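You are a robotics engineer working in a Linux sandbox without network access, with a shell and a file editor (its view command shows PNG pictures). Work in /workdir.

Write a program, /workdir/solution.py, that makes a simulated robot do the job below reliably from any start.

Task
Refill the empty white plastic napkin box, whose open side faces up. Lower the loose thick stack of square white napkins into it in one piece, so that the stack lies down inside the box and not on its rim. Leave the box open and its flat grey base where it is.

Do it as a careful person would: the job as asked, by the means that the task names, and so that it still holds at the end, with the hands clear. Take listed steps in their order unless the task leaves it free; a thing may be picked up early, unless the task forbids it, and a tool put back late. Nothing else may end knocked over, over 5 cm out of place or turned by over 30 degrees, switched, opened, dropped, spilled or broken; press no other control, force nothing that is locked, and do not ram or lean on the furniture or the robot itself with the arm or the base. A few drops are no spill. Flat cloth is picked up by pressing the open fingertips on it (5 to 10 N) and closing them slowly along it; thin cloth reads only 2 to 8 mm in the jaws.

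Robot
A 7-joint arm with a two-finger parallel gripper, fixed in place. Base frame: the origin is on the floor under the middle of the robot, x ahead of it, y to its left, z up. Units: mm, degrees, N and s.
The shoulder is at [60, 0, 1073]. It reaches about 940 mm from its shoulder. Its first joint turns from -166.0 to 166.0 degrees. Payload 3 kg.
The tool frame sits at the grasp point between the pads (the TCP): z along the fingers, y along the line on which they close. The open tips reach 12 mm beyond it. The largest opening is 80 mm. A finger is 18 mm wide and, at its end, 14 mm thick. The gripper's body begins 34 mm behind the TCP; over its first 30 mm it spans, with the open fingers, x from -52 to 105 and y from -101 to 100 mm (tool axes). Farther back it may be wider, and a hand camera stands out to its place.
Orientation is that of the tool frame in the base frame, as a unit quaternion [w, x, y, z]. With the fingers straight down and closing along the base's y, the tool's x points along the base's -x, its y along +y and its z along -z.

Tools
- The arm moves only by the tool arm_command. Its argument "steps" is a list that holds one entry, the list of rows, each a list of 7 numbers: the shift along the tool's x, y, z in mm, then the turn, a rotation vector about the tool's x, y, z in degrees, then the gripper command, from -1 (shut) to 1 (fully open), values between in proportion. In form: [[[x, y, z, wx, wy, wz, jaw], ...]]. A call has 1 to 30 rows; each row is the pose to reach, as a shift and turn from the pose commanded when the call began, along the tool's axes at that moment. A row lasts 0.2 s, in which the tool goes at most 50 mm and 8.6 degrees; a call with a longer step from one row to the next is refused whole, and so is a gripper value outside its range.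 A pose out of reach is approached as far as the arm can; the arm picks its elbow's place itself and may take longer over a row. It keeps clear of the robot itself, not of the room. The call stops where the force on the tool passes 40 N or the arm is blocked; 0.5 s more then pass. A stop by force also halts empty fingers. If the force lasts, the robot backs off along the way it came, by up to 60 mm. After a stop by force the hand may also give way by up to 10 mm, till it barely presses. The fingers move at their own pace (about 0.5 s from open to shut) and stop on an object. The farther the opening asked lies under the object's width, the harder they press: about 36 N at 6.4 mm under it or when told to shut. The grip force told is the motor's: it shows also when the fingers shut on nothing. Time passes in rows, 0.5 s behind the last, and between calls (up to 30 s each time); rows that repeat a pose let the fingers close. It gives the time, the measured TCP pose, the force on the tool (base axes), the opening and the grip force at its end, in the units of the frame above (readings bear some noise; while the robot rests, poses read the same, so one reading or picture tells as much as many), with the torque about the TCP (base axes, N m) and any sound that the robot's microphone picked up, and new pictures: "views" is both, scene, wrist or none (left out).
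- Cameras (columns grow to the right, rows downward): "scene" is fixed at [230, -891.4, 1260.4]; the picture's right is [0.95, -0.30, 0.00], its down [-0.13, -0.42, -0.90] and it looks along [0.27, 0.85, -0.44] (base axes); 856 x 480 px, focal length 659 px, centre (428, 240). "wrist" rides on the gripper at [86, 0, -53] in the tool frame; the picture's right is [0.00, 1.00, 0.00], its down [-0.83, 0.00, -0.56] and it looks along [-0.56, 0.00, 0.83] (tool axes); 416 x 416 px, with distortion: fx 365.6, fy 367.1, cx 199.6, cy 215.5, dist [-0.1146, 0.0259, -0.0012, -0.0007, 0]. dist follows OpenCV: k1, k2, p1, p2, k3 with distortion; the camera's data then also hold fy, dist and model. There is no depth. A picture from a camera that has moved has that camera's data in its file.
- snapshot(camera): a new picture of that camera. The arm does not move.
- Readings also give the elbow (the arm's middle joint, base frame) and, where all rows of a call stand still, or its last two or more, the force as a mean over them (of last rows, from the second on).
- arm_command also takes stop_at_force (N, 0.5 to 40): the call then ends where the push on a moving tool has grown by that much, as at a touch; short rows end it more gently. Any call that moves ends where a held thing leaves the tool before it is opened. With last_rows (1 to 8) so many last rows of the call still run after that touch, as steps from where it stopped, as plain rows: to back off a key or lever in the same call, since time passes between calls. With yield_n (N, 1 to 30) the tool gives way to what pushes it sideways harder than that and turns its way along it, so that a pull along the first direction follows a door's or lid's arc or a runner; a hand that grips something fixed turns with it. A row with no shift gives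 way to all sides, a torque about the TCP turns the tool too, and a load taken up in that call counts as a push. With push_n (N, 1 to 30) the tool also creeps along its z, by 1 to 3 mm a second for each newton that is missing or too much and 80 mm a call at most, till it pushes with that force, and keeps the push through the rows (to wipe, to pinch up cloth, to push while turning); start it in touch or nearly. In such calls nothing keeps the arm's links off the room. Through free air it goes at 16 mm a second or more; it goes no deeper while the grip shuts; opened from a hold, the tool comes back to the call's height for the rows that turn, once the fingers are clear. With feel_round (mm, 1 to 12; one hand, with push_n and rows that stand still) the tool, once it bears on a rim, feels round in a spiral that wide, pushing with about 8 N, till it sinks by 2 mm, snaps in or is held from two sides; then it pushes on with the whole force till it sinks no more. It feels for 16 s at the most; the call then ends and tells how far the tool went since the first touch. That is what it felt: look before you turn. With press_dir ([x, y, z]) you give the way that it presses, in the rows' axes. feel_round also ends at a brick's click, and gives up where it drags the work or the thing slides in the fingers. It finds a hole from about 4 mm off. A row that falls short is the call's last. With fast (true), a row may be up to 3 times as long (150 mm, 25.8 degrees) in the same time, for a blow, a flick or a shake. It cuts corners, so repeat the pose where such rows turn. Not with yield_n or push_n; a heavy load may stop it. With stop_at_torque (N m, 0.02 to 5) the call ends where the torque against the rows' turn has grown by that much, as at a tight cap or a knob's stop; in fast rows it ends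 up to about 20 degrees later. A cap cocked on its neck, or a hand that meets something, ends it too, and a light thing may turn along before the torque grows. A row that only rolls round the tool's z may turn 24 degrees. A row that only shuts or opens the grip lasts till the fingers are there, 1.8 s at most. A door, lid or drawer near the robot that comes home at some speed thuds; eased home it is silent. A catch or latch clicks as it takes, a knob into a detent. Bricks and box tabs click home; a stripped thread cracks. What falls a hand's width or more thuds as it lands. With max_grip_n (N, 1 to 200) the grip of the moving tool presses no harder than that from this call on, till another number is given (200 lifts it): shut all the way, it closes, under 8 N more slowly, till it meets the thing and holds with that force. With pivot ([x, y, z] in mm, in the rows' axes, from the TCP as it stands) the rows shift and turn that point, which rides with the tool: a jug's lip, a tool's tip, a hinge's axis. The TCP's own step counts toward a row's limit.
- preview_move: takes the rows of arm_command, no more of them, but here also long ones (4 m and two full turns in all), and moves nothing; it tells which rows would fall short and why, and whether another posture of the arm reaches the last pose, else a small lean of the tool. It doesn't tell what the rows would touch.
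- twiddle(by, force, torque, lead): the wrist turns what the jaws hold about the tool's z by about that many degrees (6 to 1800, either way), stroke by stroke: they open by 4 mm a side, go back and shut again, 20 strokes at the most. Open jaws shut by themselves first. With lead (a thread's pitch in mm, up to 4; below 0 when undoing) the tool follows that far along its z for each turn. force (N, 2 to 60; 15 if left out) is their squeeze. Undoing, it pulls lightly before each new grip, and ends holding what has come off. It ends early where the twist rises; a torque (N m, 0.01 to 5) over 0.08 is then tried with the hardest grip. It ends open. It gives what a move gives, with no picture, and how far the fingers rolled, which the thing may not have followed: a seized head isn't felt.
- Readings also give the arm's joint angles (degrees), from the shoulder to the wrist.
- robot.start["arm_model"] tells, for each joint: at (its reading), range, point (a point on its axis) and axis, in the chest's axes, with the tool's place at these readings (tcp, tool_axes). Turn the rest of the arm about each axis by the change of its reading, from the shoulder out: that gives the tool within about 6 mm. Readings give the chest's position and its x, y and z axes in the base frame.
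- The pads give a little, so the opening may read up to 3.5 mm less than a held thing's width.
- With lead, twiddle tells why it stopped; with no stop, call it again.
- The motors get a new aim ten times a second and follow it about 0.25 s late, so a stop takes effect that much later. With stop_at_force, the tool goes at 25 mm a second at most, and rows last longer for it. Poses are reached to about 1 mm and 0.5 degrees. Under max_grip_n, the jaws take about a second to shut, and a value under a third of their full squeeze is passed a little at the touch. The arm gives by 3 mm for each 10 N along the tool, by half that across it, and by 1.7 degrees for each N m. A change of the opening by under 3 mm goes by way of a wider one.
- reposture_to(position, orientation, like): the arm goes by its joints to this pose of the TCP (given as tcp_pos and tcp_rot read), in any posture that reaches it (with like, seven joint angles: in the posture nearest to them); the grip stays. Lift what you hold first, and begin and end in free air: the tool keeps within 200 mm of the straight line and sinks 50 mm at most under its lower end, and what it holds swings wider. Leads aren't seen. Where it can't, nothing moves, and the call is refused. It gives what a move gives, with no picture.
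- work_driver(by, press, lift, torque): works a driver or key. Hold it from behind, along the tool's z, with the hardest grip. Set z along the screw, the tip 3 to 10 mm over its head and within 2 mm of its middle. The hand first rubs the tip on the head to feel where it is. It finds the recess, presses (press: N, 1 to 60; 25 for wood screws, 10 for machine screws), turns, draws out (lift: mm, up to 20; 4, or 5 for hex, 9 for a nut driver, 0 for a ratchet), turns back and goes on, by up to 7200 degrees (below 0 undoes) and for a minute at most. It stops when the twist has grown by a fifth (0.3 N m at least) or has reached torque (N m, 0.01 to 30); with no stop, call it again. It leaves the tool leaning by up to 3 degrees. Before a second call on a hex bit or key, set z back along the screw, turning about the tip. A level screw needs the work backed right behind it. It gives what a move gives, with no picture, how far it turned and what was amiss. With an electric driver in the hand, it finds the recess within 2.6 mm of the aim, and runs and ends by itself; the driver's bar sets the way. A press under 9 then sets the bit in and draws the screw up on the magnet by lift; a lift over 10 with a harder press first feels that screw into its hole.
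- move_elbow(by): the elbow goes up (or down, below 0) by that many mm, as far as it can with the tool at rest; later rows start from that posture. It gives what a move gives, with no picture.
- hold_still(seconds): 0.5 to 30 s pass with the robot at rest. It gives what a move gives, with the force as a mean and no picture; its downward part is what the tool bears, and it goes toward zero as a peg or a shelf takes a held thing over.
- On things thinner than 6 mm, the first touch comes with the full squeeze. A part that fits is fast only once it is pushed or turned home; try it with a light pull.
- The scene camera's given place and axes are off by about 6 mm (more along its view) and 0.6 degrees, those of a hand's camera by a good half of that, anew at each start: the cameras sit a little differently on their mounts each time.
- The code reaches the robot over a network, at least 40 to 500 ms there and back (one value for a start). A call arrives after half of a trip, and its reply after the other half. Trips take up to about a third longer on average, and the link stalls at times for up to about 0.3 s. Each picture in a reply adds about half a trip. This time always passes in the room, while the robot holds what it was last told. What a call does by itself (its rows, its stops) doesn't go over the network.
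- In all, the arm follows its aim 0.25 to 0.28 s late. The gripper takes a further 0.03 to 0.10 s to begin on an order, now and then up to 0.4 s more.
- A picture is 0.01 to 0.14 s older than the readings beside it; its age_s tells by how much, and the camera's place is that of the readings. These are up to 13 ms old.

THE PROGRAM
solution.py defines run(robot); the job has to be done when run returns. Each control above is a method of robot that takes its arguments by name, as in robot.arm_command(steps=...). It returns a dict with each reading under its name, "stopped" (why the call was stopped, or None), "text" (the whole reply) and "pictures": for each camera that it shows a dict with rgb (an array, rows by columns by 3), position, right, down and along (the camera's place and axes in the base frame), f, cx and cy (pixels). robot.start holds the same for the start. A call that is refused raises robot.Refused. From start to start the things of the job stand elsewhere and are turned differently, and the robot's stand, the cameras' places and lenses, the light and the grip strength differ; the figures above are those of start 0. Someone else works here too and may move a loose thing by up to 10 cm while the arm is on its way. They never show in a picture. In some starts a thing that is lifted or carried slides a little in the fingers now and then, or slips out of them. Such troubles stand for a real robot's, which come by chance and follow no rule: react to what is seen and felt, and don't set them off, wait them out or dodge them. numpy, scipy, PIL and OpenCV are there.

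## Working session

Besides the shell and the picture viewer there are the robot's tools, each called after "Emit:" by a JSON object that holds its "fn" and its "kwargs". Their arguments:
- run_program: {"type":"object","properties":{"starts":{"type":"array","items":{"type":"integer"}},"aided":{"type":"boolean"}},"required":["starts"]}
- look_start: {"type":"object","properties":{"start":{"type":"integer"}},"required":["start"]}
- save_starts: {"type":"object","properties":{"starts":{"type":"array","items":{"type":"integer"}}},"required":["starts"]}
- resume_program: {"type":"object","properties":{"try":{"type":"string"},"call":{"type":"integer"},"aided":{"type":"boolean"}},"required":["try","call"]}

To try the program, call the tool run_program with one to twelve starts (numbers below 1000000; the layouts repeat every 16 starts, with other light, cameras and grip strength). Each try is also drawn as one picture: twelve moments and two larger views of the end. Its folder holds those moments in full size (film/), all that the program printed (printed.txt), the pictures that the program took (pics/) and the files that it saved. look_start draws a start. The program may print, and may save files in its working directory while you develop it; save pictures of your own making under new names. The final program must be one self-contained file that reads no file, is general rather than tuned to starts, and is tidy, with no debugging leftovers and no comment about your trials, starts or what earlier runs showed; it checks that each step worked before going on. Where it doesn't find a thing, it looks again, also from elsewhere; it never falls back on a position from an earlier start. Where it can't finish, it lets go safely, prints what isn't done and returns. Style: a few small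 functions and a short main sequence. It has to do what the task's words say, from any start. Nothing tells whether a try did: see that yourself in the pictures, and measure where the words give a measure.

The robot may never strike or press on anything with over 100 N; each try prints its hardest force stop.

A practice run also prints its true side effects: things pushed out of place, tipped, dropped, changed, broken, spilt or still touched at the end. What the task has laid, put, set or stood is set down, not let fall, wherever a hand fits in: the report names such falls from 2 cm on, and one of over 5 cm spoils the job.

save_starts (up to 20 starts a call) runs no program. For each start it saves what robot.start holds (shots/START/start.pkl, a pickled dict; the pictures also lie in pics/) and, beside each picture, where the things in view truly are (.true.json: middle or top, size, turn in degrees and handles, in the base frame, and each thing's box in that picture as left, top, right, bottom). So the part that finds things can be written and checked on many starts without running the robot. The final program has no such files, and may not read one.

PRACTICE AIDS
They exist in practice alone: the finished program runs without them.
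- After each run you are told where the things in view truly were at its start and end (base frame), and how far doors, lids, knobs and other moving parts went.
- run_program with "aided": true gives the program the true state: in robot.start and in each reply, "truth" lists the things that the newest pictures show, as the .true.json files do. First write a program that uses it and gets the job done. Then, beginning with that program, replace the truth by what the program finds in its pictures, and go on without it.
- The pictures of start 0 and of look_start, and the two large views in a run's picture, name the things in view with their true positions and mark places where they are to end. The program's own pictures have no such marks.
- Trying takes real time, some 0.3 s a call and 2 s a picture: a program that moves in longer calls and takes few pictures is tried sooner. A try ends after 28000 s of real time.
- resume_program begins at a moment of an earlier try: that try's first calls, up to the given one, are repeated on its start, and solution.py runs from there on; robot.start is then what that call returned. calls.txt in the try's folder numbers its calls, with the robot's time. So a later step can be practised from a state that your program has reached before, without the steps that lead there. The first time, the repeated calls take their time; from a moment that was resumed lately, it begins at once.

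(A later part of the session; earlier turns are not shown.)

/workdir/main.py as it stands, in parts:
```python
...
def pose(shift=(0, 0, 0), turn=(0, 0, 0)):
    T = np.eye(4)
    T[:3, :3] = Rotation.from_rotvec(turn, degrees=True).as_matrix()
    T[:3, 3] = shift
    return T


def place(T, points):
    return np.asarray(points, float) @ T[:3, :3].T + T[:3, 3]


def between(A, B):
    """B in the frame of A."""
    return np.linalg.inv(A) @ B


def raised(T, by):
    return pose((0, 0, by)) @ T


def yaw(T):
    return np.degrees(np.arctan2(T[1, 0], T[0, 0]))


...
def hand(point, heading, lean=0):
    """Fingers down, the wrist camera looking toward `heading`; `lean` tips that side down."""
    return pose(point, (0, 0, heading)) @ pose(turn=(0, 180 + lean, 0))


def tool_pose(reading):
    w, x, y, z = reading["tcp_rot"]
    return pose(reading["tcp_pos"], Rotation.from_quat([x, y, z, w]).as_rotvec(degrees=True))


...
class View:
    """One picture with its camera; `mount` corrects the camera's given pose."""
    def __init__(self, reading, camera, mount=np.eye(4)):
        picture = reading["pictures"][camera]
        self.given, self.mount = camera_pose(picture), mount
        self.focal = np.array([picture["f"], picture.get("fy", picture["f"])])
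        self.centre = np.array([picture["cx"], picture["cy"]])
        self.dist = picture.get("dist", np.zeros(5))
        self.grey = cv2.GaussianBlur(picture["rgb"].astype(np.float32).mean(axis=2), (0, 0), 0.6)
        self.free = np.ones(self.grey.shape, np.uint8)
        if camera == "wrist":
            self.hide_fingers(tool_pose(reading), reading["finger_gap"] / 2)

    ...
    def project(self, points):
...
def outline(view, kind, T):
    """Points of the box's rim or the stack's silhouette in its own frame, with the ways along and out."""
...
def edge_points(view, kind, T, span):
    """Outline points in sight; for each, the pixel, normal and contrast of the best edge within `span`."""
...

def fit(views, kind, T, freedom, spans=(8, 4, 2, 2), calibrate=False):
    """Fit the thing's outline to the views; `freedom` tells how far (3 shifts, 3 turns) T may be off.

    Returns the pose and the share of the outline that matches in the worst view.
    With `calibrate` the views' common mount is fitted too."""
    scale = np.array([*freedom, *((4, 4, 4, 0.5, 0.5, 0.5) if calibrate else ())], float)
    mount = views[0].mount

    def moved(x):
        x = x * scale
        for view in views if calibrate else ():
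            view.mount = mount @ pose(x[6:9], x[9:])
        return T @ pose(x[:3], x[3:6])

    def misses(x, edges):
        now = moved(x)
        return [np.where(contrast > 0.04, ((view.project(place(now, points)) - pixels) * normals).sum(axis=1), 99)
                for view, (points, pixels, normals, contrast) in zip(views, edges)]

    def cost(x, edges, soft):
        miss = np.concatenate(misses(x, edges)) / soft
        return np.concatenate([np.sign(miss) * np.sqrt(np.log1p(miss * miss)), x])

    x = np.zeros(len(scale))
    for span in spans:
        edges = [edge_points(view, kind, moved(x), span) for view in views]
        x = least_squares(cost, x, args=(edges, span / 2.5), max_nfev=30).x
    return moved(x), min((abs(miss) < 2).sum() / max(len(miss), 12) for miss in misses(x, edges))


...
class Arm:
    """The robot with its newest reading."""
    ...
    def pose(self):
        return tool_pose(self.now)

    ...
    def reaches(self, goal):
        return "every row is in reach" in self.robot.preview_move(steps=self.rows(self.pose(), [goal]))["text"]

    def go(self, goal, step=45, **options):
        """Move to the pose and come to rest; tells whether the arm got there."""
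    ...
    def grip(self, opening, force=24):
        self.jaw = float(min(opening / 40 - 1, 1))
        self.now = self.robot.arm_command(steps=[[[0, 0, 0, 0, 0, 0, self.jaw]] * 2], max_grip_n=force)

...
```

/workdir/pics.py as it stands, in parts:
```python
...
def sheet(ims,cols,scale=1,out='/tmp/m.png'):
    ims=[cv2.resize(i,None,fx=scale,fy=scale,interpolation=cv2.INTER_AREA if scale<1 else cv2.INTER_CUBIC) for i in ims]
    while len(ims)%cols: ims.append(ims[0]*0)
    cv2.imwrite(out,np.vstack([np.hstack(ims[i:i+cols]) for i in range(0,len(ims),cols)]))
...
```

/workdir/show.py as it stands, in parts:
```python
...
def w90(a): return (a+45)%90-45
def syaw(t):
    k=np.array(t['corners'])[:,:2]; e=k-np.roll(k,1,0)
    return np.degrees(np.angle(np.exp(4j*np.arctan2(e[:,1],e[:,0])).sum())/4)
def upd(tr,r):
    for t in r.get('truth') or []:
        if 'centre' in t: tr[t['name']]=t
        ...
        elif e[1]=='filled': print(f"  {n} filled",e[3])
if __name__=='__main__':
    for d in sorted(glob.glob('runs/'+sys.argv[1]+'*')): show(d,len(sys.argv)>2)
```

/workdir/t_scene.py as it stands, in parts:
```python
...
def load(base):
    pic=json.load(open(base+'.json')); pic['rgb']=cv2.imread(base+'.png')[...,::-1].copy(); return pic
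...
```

View /tmp/m.png

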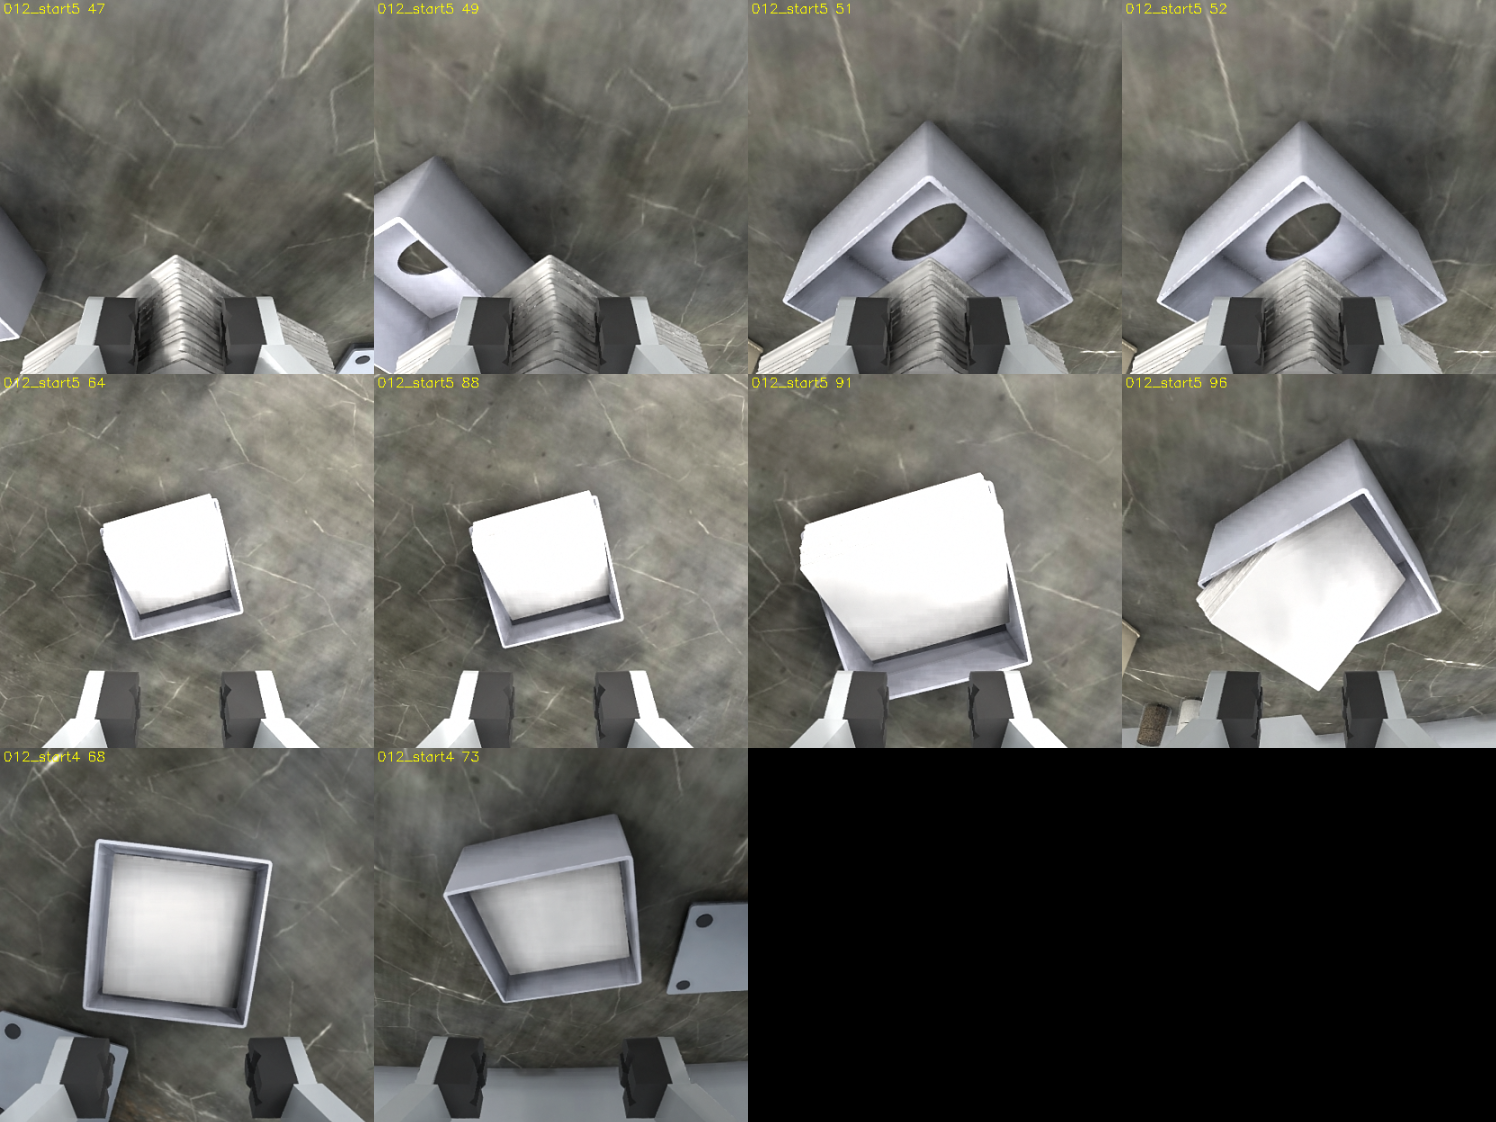

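```bash
cd /workdir && cat > drift.py <<'E'
from show import *
for d in sorted(glob.glob('runs/'+sys.argv[1]+'*')):
    L=pickle.load(open(d+'/log.pkl','rb')); tr={}; o=[]
    for e in L:
        if e[0]=='call':
            upd(tr,e[3])
            if e[1] in('arm_command','start'): now=e[3]
        elif e[1] in('pinch','check_hold'):
            T=tool_pose(now); t=tr.get('napkin stack'); c=place(np.linalg.inv(T),t['centre'])
            o.append(f"{now['finger_gap']:.1f}({c[0]:.0f},{c[1]:.0f},{c[2]:.0f}|{w90(yaw(T)+45-syaw(t)):.1f})")
            if e[1]=='pinch': o[-1]=f"z{T[2,3]:.1f} F{now['finger_force']:.0f} "+o[-1]
    print(d[5:],' '.join(o))
E
python3 drift.py 012; python3 show.py 012 | grep -E "==|fit (stack|box)" | awk '/==/{print; n=0; next} {n++; if(n<=3) print}' | grep -v "err \[ *[-0-9.]* *[-0-9.]* *-[23][0-9]" | cut -c1-150
```

```text
012_start13 z777.9 F21 27.5(-62,1,10|-0.6) 27.0(-63,1,13|-0.4) 26.8(-62,-1,16|0.3) 26.3(-62,-0,18|0.7) 26.1(-62,-1,17|0.4) 26.0(-63,-1,17|0.5)
012_start15 z779.1 F20 26.4(-62,0,12|-0.4) 26.4(-62,0,17|-0.9) 26.3(-62,1,18|-1.1) 26.3(-62,1,17|-0.9) 26.3(-63,0,17|-1.2) 26.3(-62,0,17|-1.1)
012_start17 z779.3 F24 24.8(-63,1,12|-1.4) 24.7(-63,1,16|-1.8) 24.7(-63,1,16|-1.9) 24.7(-62,0,17|-1.8) 24.6(-62,1,17|-1.9) 24.6(-62,1,19|-1.8)
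012_start19 z779.1 F22 26.0(-62,-0,12|-0.2) 26.2(-61,-0,17|-0.2) 26.2(-61,-0,17|-0.3) 26.2(-62,0,17|-0.7) 26.2(-62,-0,17|-0.6) 26.2(-62,0,17|-0.4)
012_start2 z778.6 F21 27.1(-62,1,11|-0.9) 27.1(-63,1,14|-0.6) 26.9(-62,-0,16|0.3) 26.8(-62,-0,17|0.9) 26.7(-62,-0,18|0.9) 26.7(-62,-0,18|0.4)
012_start22 z780.1 F21 25.5(-62,1,13|-1.1) 25.4(-62,0,19|-1.6) 25.4(-63,1,18|-1.6) 25.4(-62,0,17|-1.5) 25.4(-62,1,18|-1.7)
012_start23 z779.4 F21 26.0(-63,-0,12|0.3) 26.0(-61,-1,17|-0.3) 26.0(-61,-0,17|-0.4) 26.0(-62,-0,16|-0.0) 26.0(-61,0,16|-0.5)
012_start24 z781.0 F22 25.5(-63,-0,14|-0.1) 25.9(-61,-0,19|-0.8) 25.9(-62,0,19|-0.7) 25.9(-62,1,20|-1.0) 25.7(-62,0,19|-1.0)
012_start27 z779.1 F22 26.8(-62,1,12|-0.3) 26.7(-62,1,14|-0.3) 26.7(-62,1,15|-0.5) 26.6(-62,0,16|0.3) 26.7(-61,0,17|0.4)
012_start4 z778.4 F21 26.1(-62,1,11|-0.4) 25.7(-62,0,16|-0.4) 25.5(-62,-0,16|-0.4) 25.5(-62,-0,16|-0.7) 25.5(-62,0,16|-0.6) 25.4(-62,-0,16|-0.6)
012_start5 z777.8 F20 26.2(-64,1,9|-2.0) 26.2(-63,1,11|-1.9) 26.2(-63,2,12|-2.1) 26.3(-63,1,14|-1.3) 26.0(-63,1,16|-0.8) 25.5(-63,-0,17|0.1) 25.4(-62,-0,16|0.3) 23.4(-65,-4,15|4.7)
012_start9 z778.3 F20 27.8(-62,0,11|-0.1) 27.6(-62,0,14|-0.1) 27.6(-62,0,14|0.1) 27.7(-62,0,16|0.1) 27.7(-62,0,16|0.5) 27.2(-62,-1,18|0.6)
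== runs/012_start13
  26 fit box [719.4 359.7 804.9] share 0.90 err [ 2.4  0.7 -5.1] dyaw -0.3 tilt 0.0 mount [-2.3 -2.6 -2.2] [2.1 0.6 1.6]
  40 fit stack [439.6 438.  785.2] share 1.00 err [ 1.6 -0.1  1.2] dyaw -0.2 tilt 0.2 mount [-0.8  0.3 -6. ] [ 2.6 -0.1  1.6]
== runs/012_start15
  13 fit box [ 356.3 -250.6  808.7] share 1.00 err [ 0.3  0.4 -1.3] dyaw 0.1 tilt 0.0 mount [ 0.4 -2.2 -2. ] [ 0.  -2.3  2.2]
  26 fit stack [ 520.  -100.2  784.9] share 0.99 err [-0.1 -0.2  0.9] dyaw -0.6 tilt 0.1 mount [-0.7 -1.2 -3.6] [1.2 0.4 7.2]
== runs/012_start17
  14 fit box [579.4 166.6 809.4] share 1.00 err [-0.6 -0.4 -0.6] dyaw 0.2 tilt 0.0 mount [ 3.4  2.4 -0.8] [-4.6 -0.8  0.9]
  28 fit stack [438.4 367.  784.2] share 1.00 err [ 0.4 -1.1  0.2] dyaw -0.1 tilt 0.3 mount [ 3.   3.2 -1.1] [-3.   0.3  1.5]
== runs/012_start19
  16 fit box [582.  262.8 809.7] share 0.94 err [ 0.  -0.2 -0.3] dyaw -0.6 tilt 0.0 mount [-0.6 -0.9 -5.1] [-3.4  1.3 -1.4]
  30 fit stack [368.1 367.6 784.9] share 1.00 err [ 0.  -0.5  0.9] dyaw -0.0 tilt 0.4 mount [-0.5 -0.2 -4.9] [-2.5  1.3 -1.4]
== runs/012_start2
  15 fit box [728.4 361.7 813.7] share 0.92 err [-1.6 -0.3  3.7] dyaw 0.4 tilt 0.0 mount [2.2 2.3 2.2] [-2.4  3.6 -1.4]
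  29 fit stack [439.  367.4 784.6] share 0.99 err [ 1.  -0.7  0.6] dyaw -0.1 tilt 0.3 mount [1.9 0.7 6.4] [-2.2  2.3  0. ]
== runs/012_start22
  14 fit box [643.3 288.2 809.5] share 1.00 err [ 0.3  0.2 -0.5] dyaw -0.2 tilt 0.0 mount [ 2.2  1.1 -4.8] [-0.2  2.4 -0.9]
  28 fit stack [438.5 366.7 785. ] share 1.00 err [ 0.4 -1.4  1. ] dyaw -0.1 tilt 0.4 mount [ 2.6  1.9 -5.5] [ 0.4  2.  -0.2]
== runs/012_start23
  14 fit box [564.1 232.1 810.1] share 0.94 err [0.1 0.1 0.1] dyaw 0.1 tilt 0.0 mount [-0.8 -0.3  3.4] [ 2.7 -2.1 -0.3]
  28 fit stack [403.2 332.  785.2] share 1.00 err [ 0.1 -0.1  1.2] dyaw -0.3 tilt 0.2 mount [-0.8  0.1  2.9] [ 2.8 -1.8 -1.2]
== runs/012_start24
  14 fit box [561.3 217.8 809.7] share 1.00 err [ 0.3 -0.2 -0.3] dyaw -0.2 tilt 0.0 mount [0.9 3.9 0.1] [-2.6  1.  -0.9]
  28 fit stack [438.7 367.2 784.6] share 1.00 err [ 0.6 -0.9  0.6] dyaw -0.3 tilt 0.4 mount [0.7 4.1 0.2] [-2.5  1.2  3. ]
== runs/012_start27
  16 fit box [681.  343.3 809.1] share 0.93 err [ 0.   0.3 -0.9] dyaw -0.1 tilt 0.0 mount [ 1.  -1.7  1.9] [1.4 1.4 0.7]
  31 fit stack [438.8 367.4 784. ] share 1.00 err [ 0.8 -0.6 -0. ] dyaw -0.0 tilt 0.3 mount [ 0.1 -1.2  1.5] [2.5 3.3 1.3]
== runs/012_start4
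  14 fit box [ 393.3 -779.9  811.3] share 0.99 err [0.3 1.1 1.3] dyaw -0.1 tilt 0.0 mount [0.3 2.1 1.3] [ 0.6  1.7 -0. ]
  28 fit stack [ 332.2 -474.1  784.5] share 0.97 err [ 0.1 -0.   0.5] dyaw -0.1 tilt 0.4 mount [0.3 2.3 2.7] [1.8 0.9 1. ]
== runs/012_start5
  13 fit box [802.1 145.9 811.4] share 0.74 err [-0.9 -0.1  1.4] dyaw 0.1 tilt 0.0 mount [ 0.2 -0.7 -0.2] [-1.4  1.3  1.7]
  27 fit stack [403.9 331.4 784.7] share 1.00 err [ 0.9 -0.8  0.7] dyaw -0.1 tilt 0.6 mount [-0.7 -0.8  1.7] [-0.   2.2  1.3]
== runs/012_start9
  15 fit box [704.8 497.6 808.6] share 0.94 err [ 0.8 -0.4 -1.4] dyaw -0.5 tilt 0.0 mount [2.4 3.2 1.7] [-2.   3.1 -2.6]
  30 fit stack [439.  437.5 784.8] share 1.00 err [ 0.9 -0.7  0.8] dyaw -0.5 tilt 0.4 mount [2.6 3.8 1.7] [-1.8  3.5 -0.1]
```

```bash
cd /workdir && python3 - <<'E'
s=open('main.py').read()
def rep(a,b):
    global s
    assert s.count(a)==1,a
    s=s.replace(a,b)
rep("spans=(8, 4, 2, 2), calibrate=False):","spans=(8, 4, 2, 2), about=None, calibrate=False):")
rep("    mount = views[0].mount\n\n    def moved","    mount, about = views[0].mount, T if about is None else about\n\n    def moved")
rep("return T @ pose(x[:3], x[3:6])","return about @ pose(x[:3], x[3:6]) @ between(about, T)")
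open('main.py','w').write(s)
E
cat > held.py <<'E'
from show import *
import main
def held_data(pats):
    D=[]
    for pat in pats:
      for d in sorted(glob.glob('runs/'+pat+'*')):
        L=pickle.load(open(d+'/log.pkl','rb')); tr={}; k=0
        for e in L:
            if e[0]=='call':
                upd(tr,e[3])
                if e[1] in('arm_command','start'): now=e[3]
                if 'wrist' in (e[3].get('pictures') or {}): pics=e[3]['pictures']
            elif e[1]=='pinch': pinched=e[3]; k=0
            elif e[1]=='check_hold':
                D.append(dict(run=d[5:],k=k,now={**now,'pictures':pics},mount=e[4][0],pinched=pinched,t=tr['napkin stack'])); k+=1
    return D
def overlay(v,kind,T,rgb,span=2,sc=2):
    im=cv2.resize(rgb[...,::-1],None,fx=sc,fy=sc,interpolation=cv2.INTER_CUBIC)
    for c in cv2.findContours(cv2.resize(1-v.free,None,fx=sc,fy=sc,interpolation=cv2.INTER_NEAREST),cv2.RETR_LIST,cv2.CHAIN_APPROX_SIMPLE)[0]: cv2.polylines(im,[c],True,(255,100,0),1)
    f=lambda p:tuple(((p+.5)*sc-.5).round().astype(int).tolist())
    for p in v.project(place(T,outline(v,kind,T)[0])): cv2.circle(im,f(p),1,(0,255,0),-1)
    P,px,n,c=edge_points(v,kind,T,span)
    for p,cc in zip(px,c): cv2.circle(im,f(p),3,(0,0,255) if cc>.04 else (0,255,255),1)
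    return im
if __name__=='__main__':
    from pics import sheet
    D=held_data(['011','012']); ims=[]; E=[]
    for i,r in enumerate(D):
        v=View(r['now'],'wrist',r['mount']); tool=tool_pose(r['now'])
        T0=tool@pose(turn=(0,3.5,0))@r['pinched']
        T,sh=fit([v],'stack',T0,(1.5,.7,1,1,4,4),spans=(6,3,2,2),about=tool)
        e=tool[:3,:3].T@(place(T,(0,0,-17))-r['t']['centre']); dy=w90(yaw(T)-syaw(r['t'])); E.append([*e,dy])
        last=i+1==len(D) or D[i+1]['k']==0
        if last or r['k']==0: print(r['run'],r['k'],e,f'{dy:.1f} share {sh:.2f} n {len(edge_points(v,"stack",T,2)[0])}')
        if last and len(ims)<15: ims.append(overlay(v,'stack',T,r['now']['pictures']['wrist']['rgb'])[520:])
    E=np.array(E); print(E.mean(0),E.std(0),abs(E).max(0))
    sheet(ims[5:],2)
E
python3 held.py
```

```text
011_start0 0 [-0.9 -0.3  1. ] -0.3 share 0.88 n 24
011_start0 4 [-0.6  0.5  0.6] -0.7 share 0.84 n 25
011_start4 0 [-0.9  0.9 -0.5] -0.6 share 0.92 n 25
011_start4 5 [-1.7  0.1  0.8] -0.9 share 0.88 n 25
011_start9 0 [-1.2  0.2 -3.4] 0.6 share 0.58 n 8
011_start9 4 [-1.2 -1.  -1.6] 0.4 share 0.87 n 14
012_start13 0 [-1.2 -0.4  0.7] 0.1 share 1.00 n 19
012_start13 4 [-1.   0.7 -0.5] -0.1 share 0.80 n 25
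012_start15 0 [-1.4 -0.8  0.3] -0.9 share 0.88 n 26
012_start15 4 [-2.  -0.7  0.8] -0.9 share 0.88 n 25
012_start17 0 [-0.2 -0.6  0.5] -0.5 share 0.91 n 22
012_start17 4 [-0.3  0.2  0.4] -0.9 share 0.86 n 28
012_start19 0 [-1.1  0.7 -0.1] 0.1 share 0.92 n 26
012_start19 4 [-1.   0.2  1.2] -0.4 share 0.85 n 27
012_start2 0 [-0.8 -0.6  0.7] 0.1 share 1.00 n 19
012_start2 4 [-0.2  1.5 -0.6] 0.5 share 0.67 n 24
012_start22 0 [ 0.2  0.5 -1.1] -0.7 share 0.92 n 24
012_start22 3 [-0.  -0.8 -0.4] -1.0 share 0.84 n 25
012_start23 0 [-1.4  0.4  0. ] -0.4 share 0.92 n 24
012_start23 3 [-1.6 -0.3  0.8] -0.5 share 0.87 n 24
012_start24 0 [-0.1 -0.3 -0.4] -0.8 share 0.82 n 28
012_start24 3 [-0.4 -1.   0.8] -1.0 share 0.86 n 28
012_start27 0 [-0.5 -0.7  0. ] 0.1 share 0.96 n 23
012_start27 3 [-1.9 -1.2  1.1] 0.3 share 0.88 n 25
012_start4 0 [-1.  -0.3  0.6] -0.5 share 0.90 n 21
012_start4 4 [-1.3  0.4  1.2] -1.1 share 0.88 n 25
012_start5 0 [-1.  -0.6  0.7] 0.2 share 1.00 n 17
012_start5 6 [ 1.9  0.5 -4.7] 1.1 share 0.60 n 18
012_start9 0 [-1.5 -0.1  1.2] -0.5 share 1.00 n 17
012_start9 4 [-1.5 -0.   1.3] -0.2 share 1.00 n 21
[-1.  -0.3 -0.4 -0.4] [0.7 0.7 1.6 0.8] [2.1 2.5 6.  2.1]
```

View /tmp/m.png

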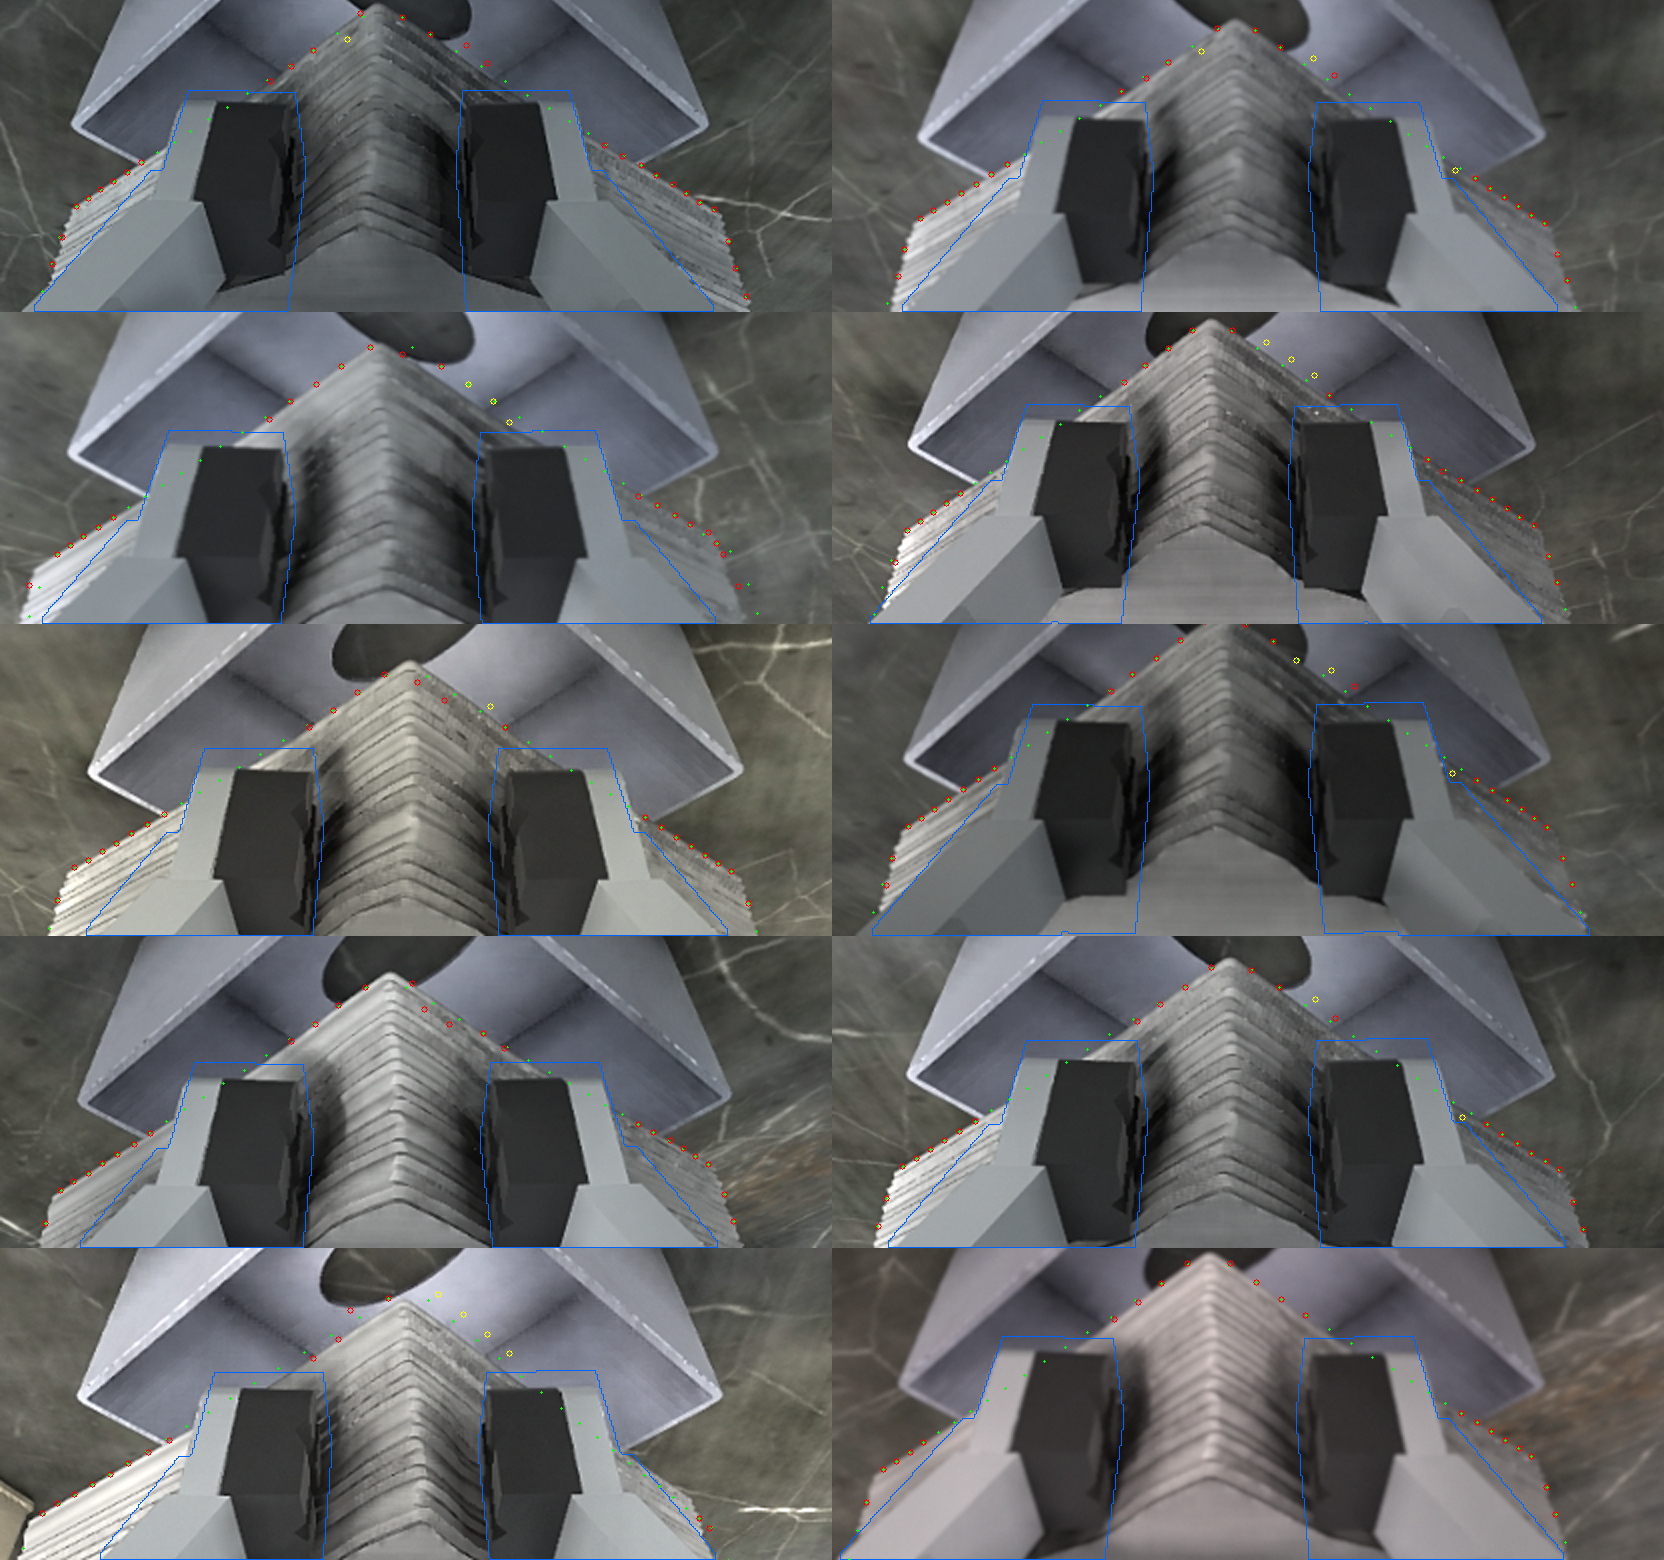

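```bash
cd /workdir && sed -n 28,64p runs/012_start5/calls.txt | tr '\n' ';'; echo; python3 show.py 012_start5 m | sed -n '/ 52 fit/,/ 64 survey/p' | cut -c1-170; python3 show.py 012_start17 m | sed -n '/ 28 fit/,/filled True/p' | cut -c1-140
```

```text
28 52.3 s arm_command;29 56.3 s arm_command;30 56.8 s snapshot;31 58.7 s arm_command;32 59.2 s snapshot;33 62.0 s arm_command;34 65.2 s arm_command;35 66.6 s arm_command;36 68.6 s arm_command;37 69.1 s snapshot;38 71.7 s arm_command;39 72.2 s preview_move;40 73.8 s arm_command;41 74.2 s snapshot;42 76.6 s arm_command;43 77.1 s snapshot;44 79.4 s arm_command;45 79.9 s snapshot;46 82.2 s arm_command;47 82.8 s snapshot;48 85.1 s arm_command;49 85.6 s snapshot;50 88.4 s arm_command;51 88.9 s snapshot;52 89.8 s snapshot;53 90.5 s preview_move;54 92.1 s arm_command;55 94.9 s arm_command;56 97.3 s arm_command;57 98.7 s arm_command;58 100.1 s arm_command;59 101.7 s arm_command;60 104.5 s arm_command;61 105.9 s arm_command;62 110.1 s arm_command;63 111.8 s arm_command;64 112.2 s snapshot;
  52 fit box [802.3 145.3 811.1] share 1.00 err [-0.7 -0.7  1.1] dyaw 0.2 tilt 0.0 mount [-0.7 -0.8  1.7] [-0.   2.2  1.3]
  54 go<must_go<lower<transfer<run            p=[745.2 123.  855.6] gap 23.4 F=[0.9, -0.7, -0.1] None
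  55 go<lower<transfer<run<run                p=[745.4 121.8 834.5] gap 22.6 F=[-0.3, 0.1, -0.4] None
  56 go<lower<transfer<run<run                p=[749.1 123.4 827.6] gap 9.9 F=[-0.8, -1.5, 1.1] None
  57 grip<lower<transfer<run<run              p=[749.1 123.  827.4] gap 9.9 F=[-0.1, 0.5, 0.0] None
  58 grip<lower<transfer<run<run              p=[749.1 123.  827.3] gap 11.6 F=[-0.8, -0.8, -0.9] None
  59 grip<let_go<transfer<run<run             p=[749.1 123.  827.4] gap 25.2 F=[0.0, 0.0, 0.0] None
  60 go<let_go<transfer<run<run               p=[750.1 123.  936.6] gap 25.2 F=[-0.7, -0.3, -0.5] None
  61 go<travel<survey<g<<genexpr>             p=[749.  122.9 936. ] gap 25.2 F=[-0.4, 0.2, -0.6] None
  62 go<travel<survey<g<<genexpr>             p=[ 744.8  138.  1041.8] gap 25.2 F=[0.2, 0.9, 0.9] None
  63 go<travel<survey<g<<genexpr>             p=[ 799.7  146.6 1040.8] gap 25.2 F=[-0.5, -0.2, 0.2] None
  64 survey ['box', array([802.3, 145.3, 811.1])] None
  28 fit stack [438.4 367.  784.2] share 1.00 err [ 0.4 -1.1  0.2] dyaw -0.1 tilt 0.3 mount [ 3.   3.2 -1.1] [-3.   0.3  1.5]
  29 grip<pinch<g<transfer<run                p=[454.4 362.4 956.9] gap 53.9 F=[-0.4, -0.7, -0.4] None
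  30 go<must_go<pinch<g<transfer              p=[378.5 363.8 888.4] gap 53.9 F=[0.0, -0.1, -0.5] None
  31 fit stack [438.2 367.3 783.9] share 0.99 err [ 0.2 -0.8 -0.1] dyaw -0.1 tilt 0.3 mount [ 3.   3.2 -1.1] [-3.   0.3  1.5]
  32 go<must_go<pinch<g<transfer              p=[376.7 359.5 807.4] gap 53.9 F=[0.2, 0.7, 0.5] None
  33 fit stack [438.9 367.4 783.9] share 1.00 err [ 0.9 -0.7 -0.1] dyaw -0.2 tilt 0.3 mount [ 3.   3.2 -1.1] [-3.   0.3  1.5]
  34 go<must_go<pinch<g<transfer              p=[378.2 358.6 779.4] gap 53.9 F=[0.2, 0.1, 0.1] None
  35 grip<pinch<g<transfer<run                p=[378.1 358.6 778.9] gap 30.7 F=[-0.1, -0.2, 1.1] None
  36 grip<pinch<g<transfer<run                p=[378.4 358.7 779.3] gap 24.8 F=[0.5, 0.2, 1.5] None
  36 pinch gap 24.8 est [-62.3  -0.   11. ] true [-63.1   0.7  11.9] dyaw -1.4
  37 go<must_go<carry<g<transfer              p=[377.7 360.2 808.4] gap 24.7 F=[0.3, -0.2, 0.0] None
  38 check_hold gap 24.7 est [-61.5  -0.   14.8] true [-62.9   1.2  16. ] dyaw -1.7
  39 go<must_go<carry<g<transfer              p=[377.4 359.3 868. ] gap 24.7 F=[0.1, -0.9, -0.3] None
  41 go<must_go<carry<g<transfer              p=[418.2 320.4 868.7] gap 24.7 F=[0.2, -0.1, -0.1] None
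  42 check_hold gap 24.7 est [-61.5  -0.   14.8] true [-62.6   1.5  16.4] dyaw -1.9
  43 go<must_go<carry<g<transfer              p=[464.2 265.1 869.9] gap 24.7 F=[0.1, -0.9, -0.6] None
  44 check_hold gap 24.7 est [-61.5  -0.   14.8] true [-61.9   0.4  16.5] dyaw -1.8
  45 go<must_go<carry<g<transfer              p=[504.  199.1 868.3] gap 24.6 F=[0.3, 0.0, 0.4] None
  46 check_hold gap 24.6 est [-61.5  -0.   14.8] true [-62.2   0.8  17.2] dyaw -1.8
  47 go<must_go<carry<g<transfer              p=[530.6 130.1 871. ] gap 24.6 F=[0.4, 0.1, -0.3] None
  48 check_hold gap 24.6 est [-61.5  -0.   14.8] true [-62.2   0.7  19. ] dyaw -1.7
  49 fit box [579.8 166.6 809.5] share 0.95 err [-0.2 -0.4 -0.5] dyaw 0.1 tilt 0.0 mount [ 3.   3.2 -1.1] [-3.   0.3  1.5]
  51 go<must_go<lower<transfer<run            p=[530.8 129.9 853.4] gap 24.6 F=[0.3, 0.3, -1.0] None
  52 go<lower<transfer<run<run                p=[531.2 128.7 830.8] gap 24.6 F=[0.8, 0.3, -0.4] None
  53 go<lower<transfer<run<run                p=[534.1 133.3 825.7] gap 24.6 F=[-0.6, -0.3, -0.7] None
  54 grip<lower<transfer<run<run              p=[534.1 133.3 825.7] gap 27.0 F=[-0.5, 0.7, -0.9] None
  55 grip<lower<transfer<run<run              p=[534.  133.2 825.6] gap 29.0 F=[0.3, 0.7, 0.3] None
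  56 grip<let_go<transfer<run<run             p=[534.  133.2 825.6] gap 42.8 F=[-0.5, -0.2, -0.5] None
  57 go<let_go<transfer<run<run               p=[533.4 134.1 935.9] gap 42.8 F=[0.4, -0.7, -0.5] None
  58 go<travel<survey<g<<genexpr>             p=[ 574.9  167.8 1039.9] gap 42.8 F=[0.3, -0.3, -0.1] None
  61 go<travel<survey<g<<genexpr>             p=[563.4 178.3 943.1] gap 42.8 F=[0.2, 0.2, 0.1] None
  64 go<travel<survey<g<<genexpr>             p=[526.4 126.9 937.8] gap 42.8 F=[0.4, -0.3, 0.4] None
  67 go<travel<survey<g<<genexpr>             p=[592.8 158.5 981.5] gap 42.8 F=[-0.6, -0.4, -0.6] None
  68 fit box [579.9 167.  809.6] share 0.99 err [-0.1  0.  -0.4] dyaw 0.2 tilt 0.0 mount [ 3.6  2.4 -1.2] [-4.7 -1.1  1.6]
  68 fit stack [578.8 165.4 785.9] share 0.93 err [-0.1 -0.5 -0.1] dyaw -0.0 tilt 0.4 mount [ 3.6  2.4 -1.2] [-4.7 -1.1  1.6]
  68 filled True
```

```bash
cd /workdir && cat > t5.py <<'E'
from show import *
A=[];B=[]
for d in sorted(glob.glob('runs/012*')):
    L=pickle.load(open(d+'/log.pkl','rb')); C=[e for e in L if e[0]=='call']
    cmd=tool_pose(C[0][3]); E=[]
    for e in C[1:]:
        if e[1]!='arm_command': continue
        r=e[2]['steps'][0][-1]; cmd=cmd@pose(r[:3],r[3:6]); m=tool_pose(e[3])
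        if np.linalg.norm(m[:3,3]-cmd[:3,3])>6 or e[3]['stopped']: cmd=m; continue
        if any(r[:6]) and any(k in e[4] for k in('pinch','lower','carry')):
            E.append(np.r_[m[:3,3]-cmd[:3,3],Rotation.from_matrix(m[:3,:3]@cmd[:3,:3].T).as_rotvec(degrees=True)*10])
            if d.endswith(('17','24')): print(e[4][:26].ljust(26),np.array(r[:3]),E[-1])
    E=np.array(E); A+=list(E[1:]); B+=list(np.diff(E,axis=0))
print(np.sqrt(np.mean(np.square(A),0)),np.sqrt(np.mean(np.square(B),0)))
E
python3 t5.py
```

```text
go<must_go<pinch<g<transfe [39.6 -9.3 94.2] [ 0.4  2.5  0.9 -0.6 -2.4 -0.8]
go<must_go<pinch<g<transfe [ 1.5 -2.8 80.3] [-0.2  1.3  0.2  0.8 -0.5  1.9]
go<must_go<pinch<g<transfe [-1.1  0.9 29.3] [ 0.5 -0.5  1.5  1.   1.2 -1.1]
go<must_go<carry<g<transfe [  0.   0. -30.] [-0.1  0.9  0.5  2.2  1.3 -1.1]
go<must_go<carry<g<transfe [  0.4  -0.1 -61. ] [-0.3 -0.3 -1.   2.2  1.3 -1.1]
go<must_go<carry<g<transfe [-36.4 -42.   -0.4] [-0.2 -1.3 -0.8  2.1  0.9 -2.2]
go<must_go<carry<g<transfe [-33.9 -65.2  -0. ] [-1.2 -0.2  0.2 -2.8  0.5 -2.8]
go<must_go<carry<g<transfe [-13.1 -75.2   1.5] [-0.4 -0.5 -0.3 -1.3  1.3 -1.6]
go<must_go<carry<g<transfe [ 10.6 -73.7  -1.3] [-0.4  0.   1.4 -3.1 -0.6 -3.4]
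go<must_go<lower<transfer< [ 0.3 -0.5 17.5] [-0.3  0.4  1.3 -1.3 -2.4 -2.3]
go<lower<transfer<run<run  [ 0.4 -0.3 20.9] [ 0.3 -0.4 -0.3  0.2  0.5 -2.4]
go<lower<transfer<run<run  [-4.5  1.9  5.7] [ 0.8 -0.1  0.3 -2.1 -1.9 -1.1]
go<must_go<pinch<g<transfe [ 41.2 -13.   92.9] [ 0.2 -1.4 -0.3 -1.4 -0.  -0.4]
go<must_go<pinch<g<transfe [ 0.2  1.7 79.9] [ 1.5 -1.1 -1.8  1.5  0.4  2.4]
go<must_go<pinch<g<transfe [ 1.3 -0.5 28.5] [ 0.8  0.  -0.2 -0.2 -0.6  0.6]
go<must_go<carry<g<transfe [ -0.   0. -30.] [ 0.4  0.1  0.8 -0.1 -1.8 -0.5]
go<must_go<carry<g<transfe [  0.   -0.5 -58.4] [ 0.   0.5 -0.2 -0.1 -1.8 -0.5]
go<must_go<carry<g<transfe [-25.9 -25.1  -0. ] [-0.8  0.3  0.5 -1.1 -0.7  1.5]
go<must_go<carry<g<transfe [-50.1 -53.5   0.5] [ 2.  -1.1  1.1 -1.5 -0.9 -0.5]
go<must_go<carry<g<transfe [-45.9 -54.2   0.3] [ 1.2 -1.3 -0.5  1.   1.2  0.2]
go<must_go<lower<transfer< [-0.5  0.2 14.2] [ 1.  -0.3  0.4 -0.3  0.2 -0.1]
go<lower<transfer<run<run  [-0.4 -0.9 22. ] [-0.1 -0.1 -0.3 -1.5 -0.9  0.8]
go<lower<transfer<run<run  [-5.5  1.1  6.7] [ 0.2 -0.2  0.5 -0.  -0.9 -1.8]
[0.7 0.8 0.7 1.5 1.4 1.5] [0.9 0.9 0.8 1.7 1.6 1.7]
```

```bash
cd /workdir && cat > exhead.py <<'E'


# ================= experiment
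np.set_printoptions(precision=1,suppress=True,linewidth=170)
def xarm(robot):
    st=dict(robot.start); st['pictures']=robot.snapshot(camera='wrist')['pictures']
    class R:
        start=st
        def __getattr__(s,n): return getattr(robot,n)
    a=Arm(R()); a.jaw=-1.0 if st['finger_force']>1 else st['finger_gap']/40-1
    return a
def truth(arm,tag='',show=True):
    t={}
    for cam in ('scene','wrist'):
        for x in arm.robot.snapshot(camera=cam).get('truth') or []:
            if 'centre' in x: t[x['name']]=x
    s,b=t.get('napkin stack'),t.get('napkin box')
    if show: print(tag,'tcp',arm.pose()[:3,3],'F',arm.now['wrist_force'],'stack',s and s['centre'],'box',b and (b['centre'],b['yaw']),arm.now['stopped'])
    return s,b
E
cat main.py exhead.py > solution.py; cat >> solution.py <<'E'
def run(robot):
    arm=xarm(robot); s,b=truth(arm,'start'); print(s)
    box=pose(np.array(b['centre'])+[0,0,30],(0,0,b['yaw']))
    arm.grip(0)
    h=-25
    def at(out,z): return hand(box[:3,3]+[out*np.cos(np.radians(h)),out*np.sin(np.radians(h)),z],h,-8)
    print(arm.reaches(at(95,17)))
    arm.go(at(95,80)); arm.go(at(95,17),5,stop_at_force=4); truth(arm,'down')
    for out in (75,65,55,45,35):
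        arm.go(at(out,17),2,stop_at_force=4); truth(arm,out)
    arm.go(raised(arm.pose(),100)); truth(arm,'end')
E
```

```text
(no output)
```

Emit:
{"fn": "resume_program", "kwargs": {"try": "012_start5", "call": 60, "aided": true}}

```text
start 5: the program ran to its end; ended at 137 s after 27 calls; force stops 0; side effects: none; picture: runs/013_start5/film.png
truly, at the start (base frame, mm): napkin stack middle [403.0, 332.0, 767.0]; napkin wrapper middle [283.0, 619.0, 769.0]
truly, at the end (base frame, mm): napkin stack middle [804.0, 146.0, 769.0]; napkin box top [804.0, 146.0, 753.0], turned 159.0 degrees; napkin box middle [804.0, 146.0, 780.0], turned 159.0 degrees; standing paper napkin middle [1018.0, -29.0, 840.0]; full napkin box middle [1018.0, -28.0, 785.0], turned -37.0 degrees; boxed napkin stack middle [1018.0, -28.0, 772.0]; full napkin box base middle [1018.0, -28.0, 757.0], turned -37.0 degrees; salt shaker middle [1146.0, 156.0, 794.0], turned -45.0 degrees; pepper shaker middle [1202.0, 113.0, 794.0], turned -45.0 degrees
start tcp [749.6 123.  937.2] F [0.2, 0.7, 0.7] stack [804.0, 146.0, 769.0] box ([804.0, 146.0, 780.0], 159.0) None
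{'name': 'napkin stack', 'centre': [804.0, 146.0, 769.0], 'corners': [[870.0, 176.0, 774.0], [775.0, 212.0, 765.0], [736.0, 116.0, 786.0], [833.0, 80.0, 785.0]], 'top_z': 786.0}
False
down tcp [882.  107.3 856.3] F [0.4, -0.3, -1.3] stack [804.0, 146.0, 769.0] box ([804.0, 146.0, 780.0], 159.0) None
75 tcp [872.8 113.6 825.7] F [-0.8, -0.4, 0.5] stack [804.0, 146.0, 769.0] box ([804.0, 146.0, 780.0], 159.0) None
65 tcp [862.1 119.4 827.1] F [-0.3, -0.1, 0.3] stack [804.0, 146.0, 769.0] box ([804.0, 146.0, 780.0], 159.0) None
55 tcp [853.6 122.  827. ] F [0.5, -1.0, 0.6] stack [804.0, 146.0, 769.0] box ([804.0, 146.0, 780.0], 159.0) None
45 tcp [844.7 127.3 827.4] F [0.5, 0.0, -0.1] stack [804.0, 146.0, 769.0] box ([804.0, 146.0, 780.0], 159.0) None
35 tcp [835.9 131.4 826.2] F [-0.3, -0.2, 0.3] stack [804.0, 146.0, 769.0] box ([804.0, 146.0, 780.0], 159.0) None
end tcp [836.9 130.2 925.7] F [-0.3, -0.5, 0.7] stack [804.0, 146.0, 769.0] box ([804.0, 146.0, 780.0], 159.0) None
```

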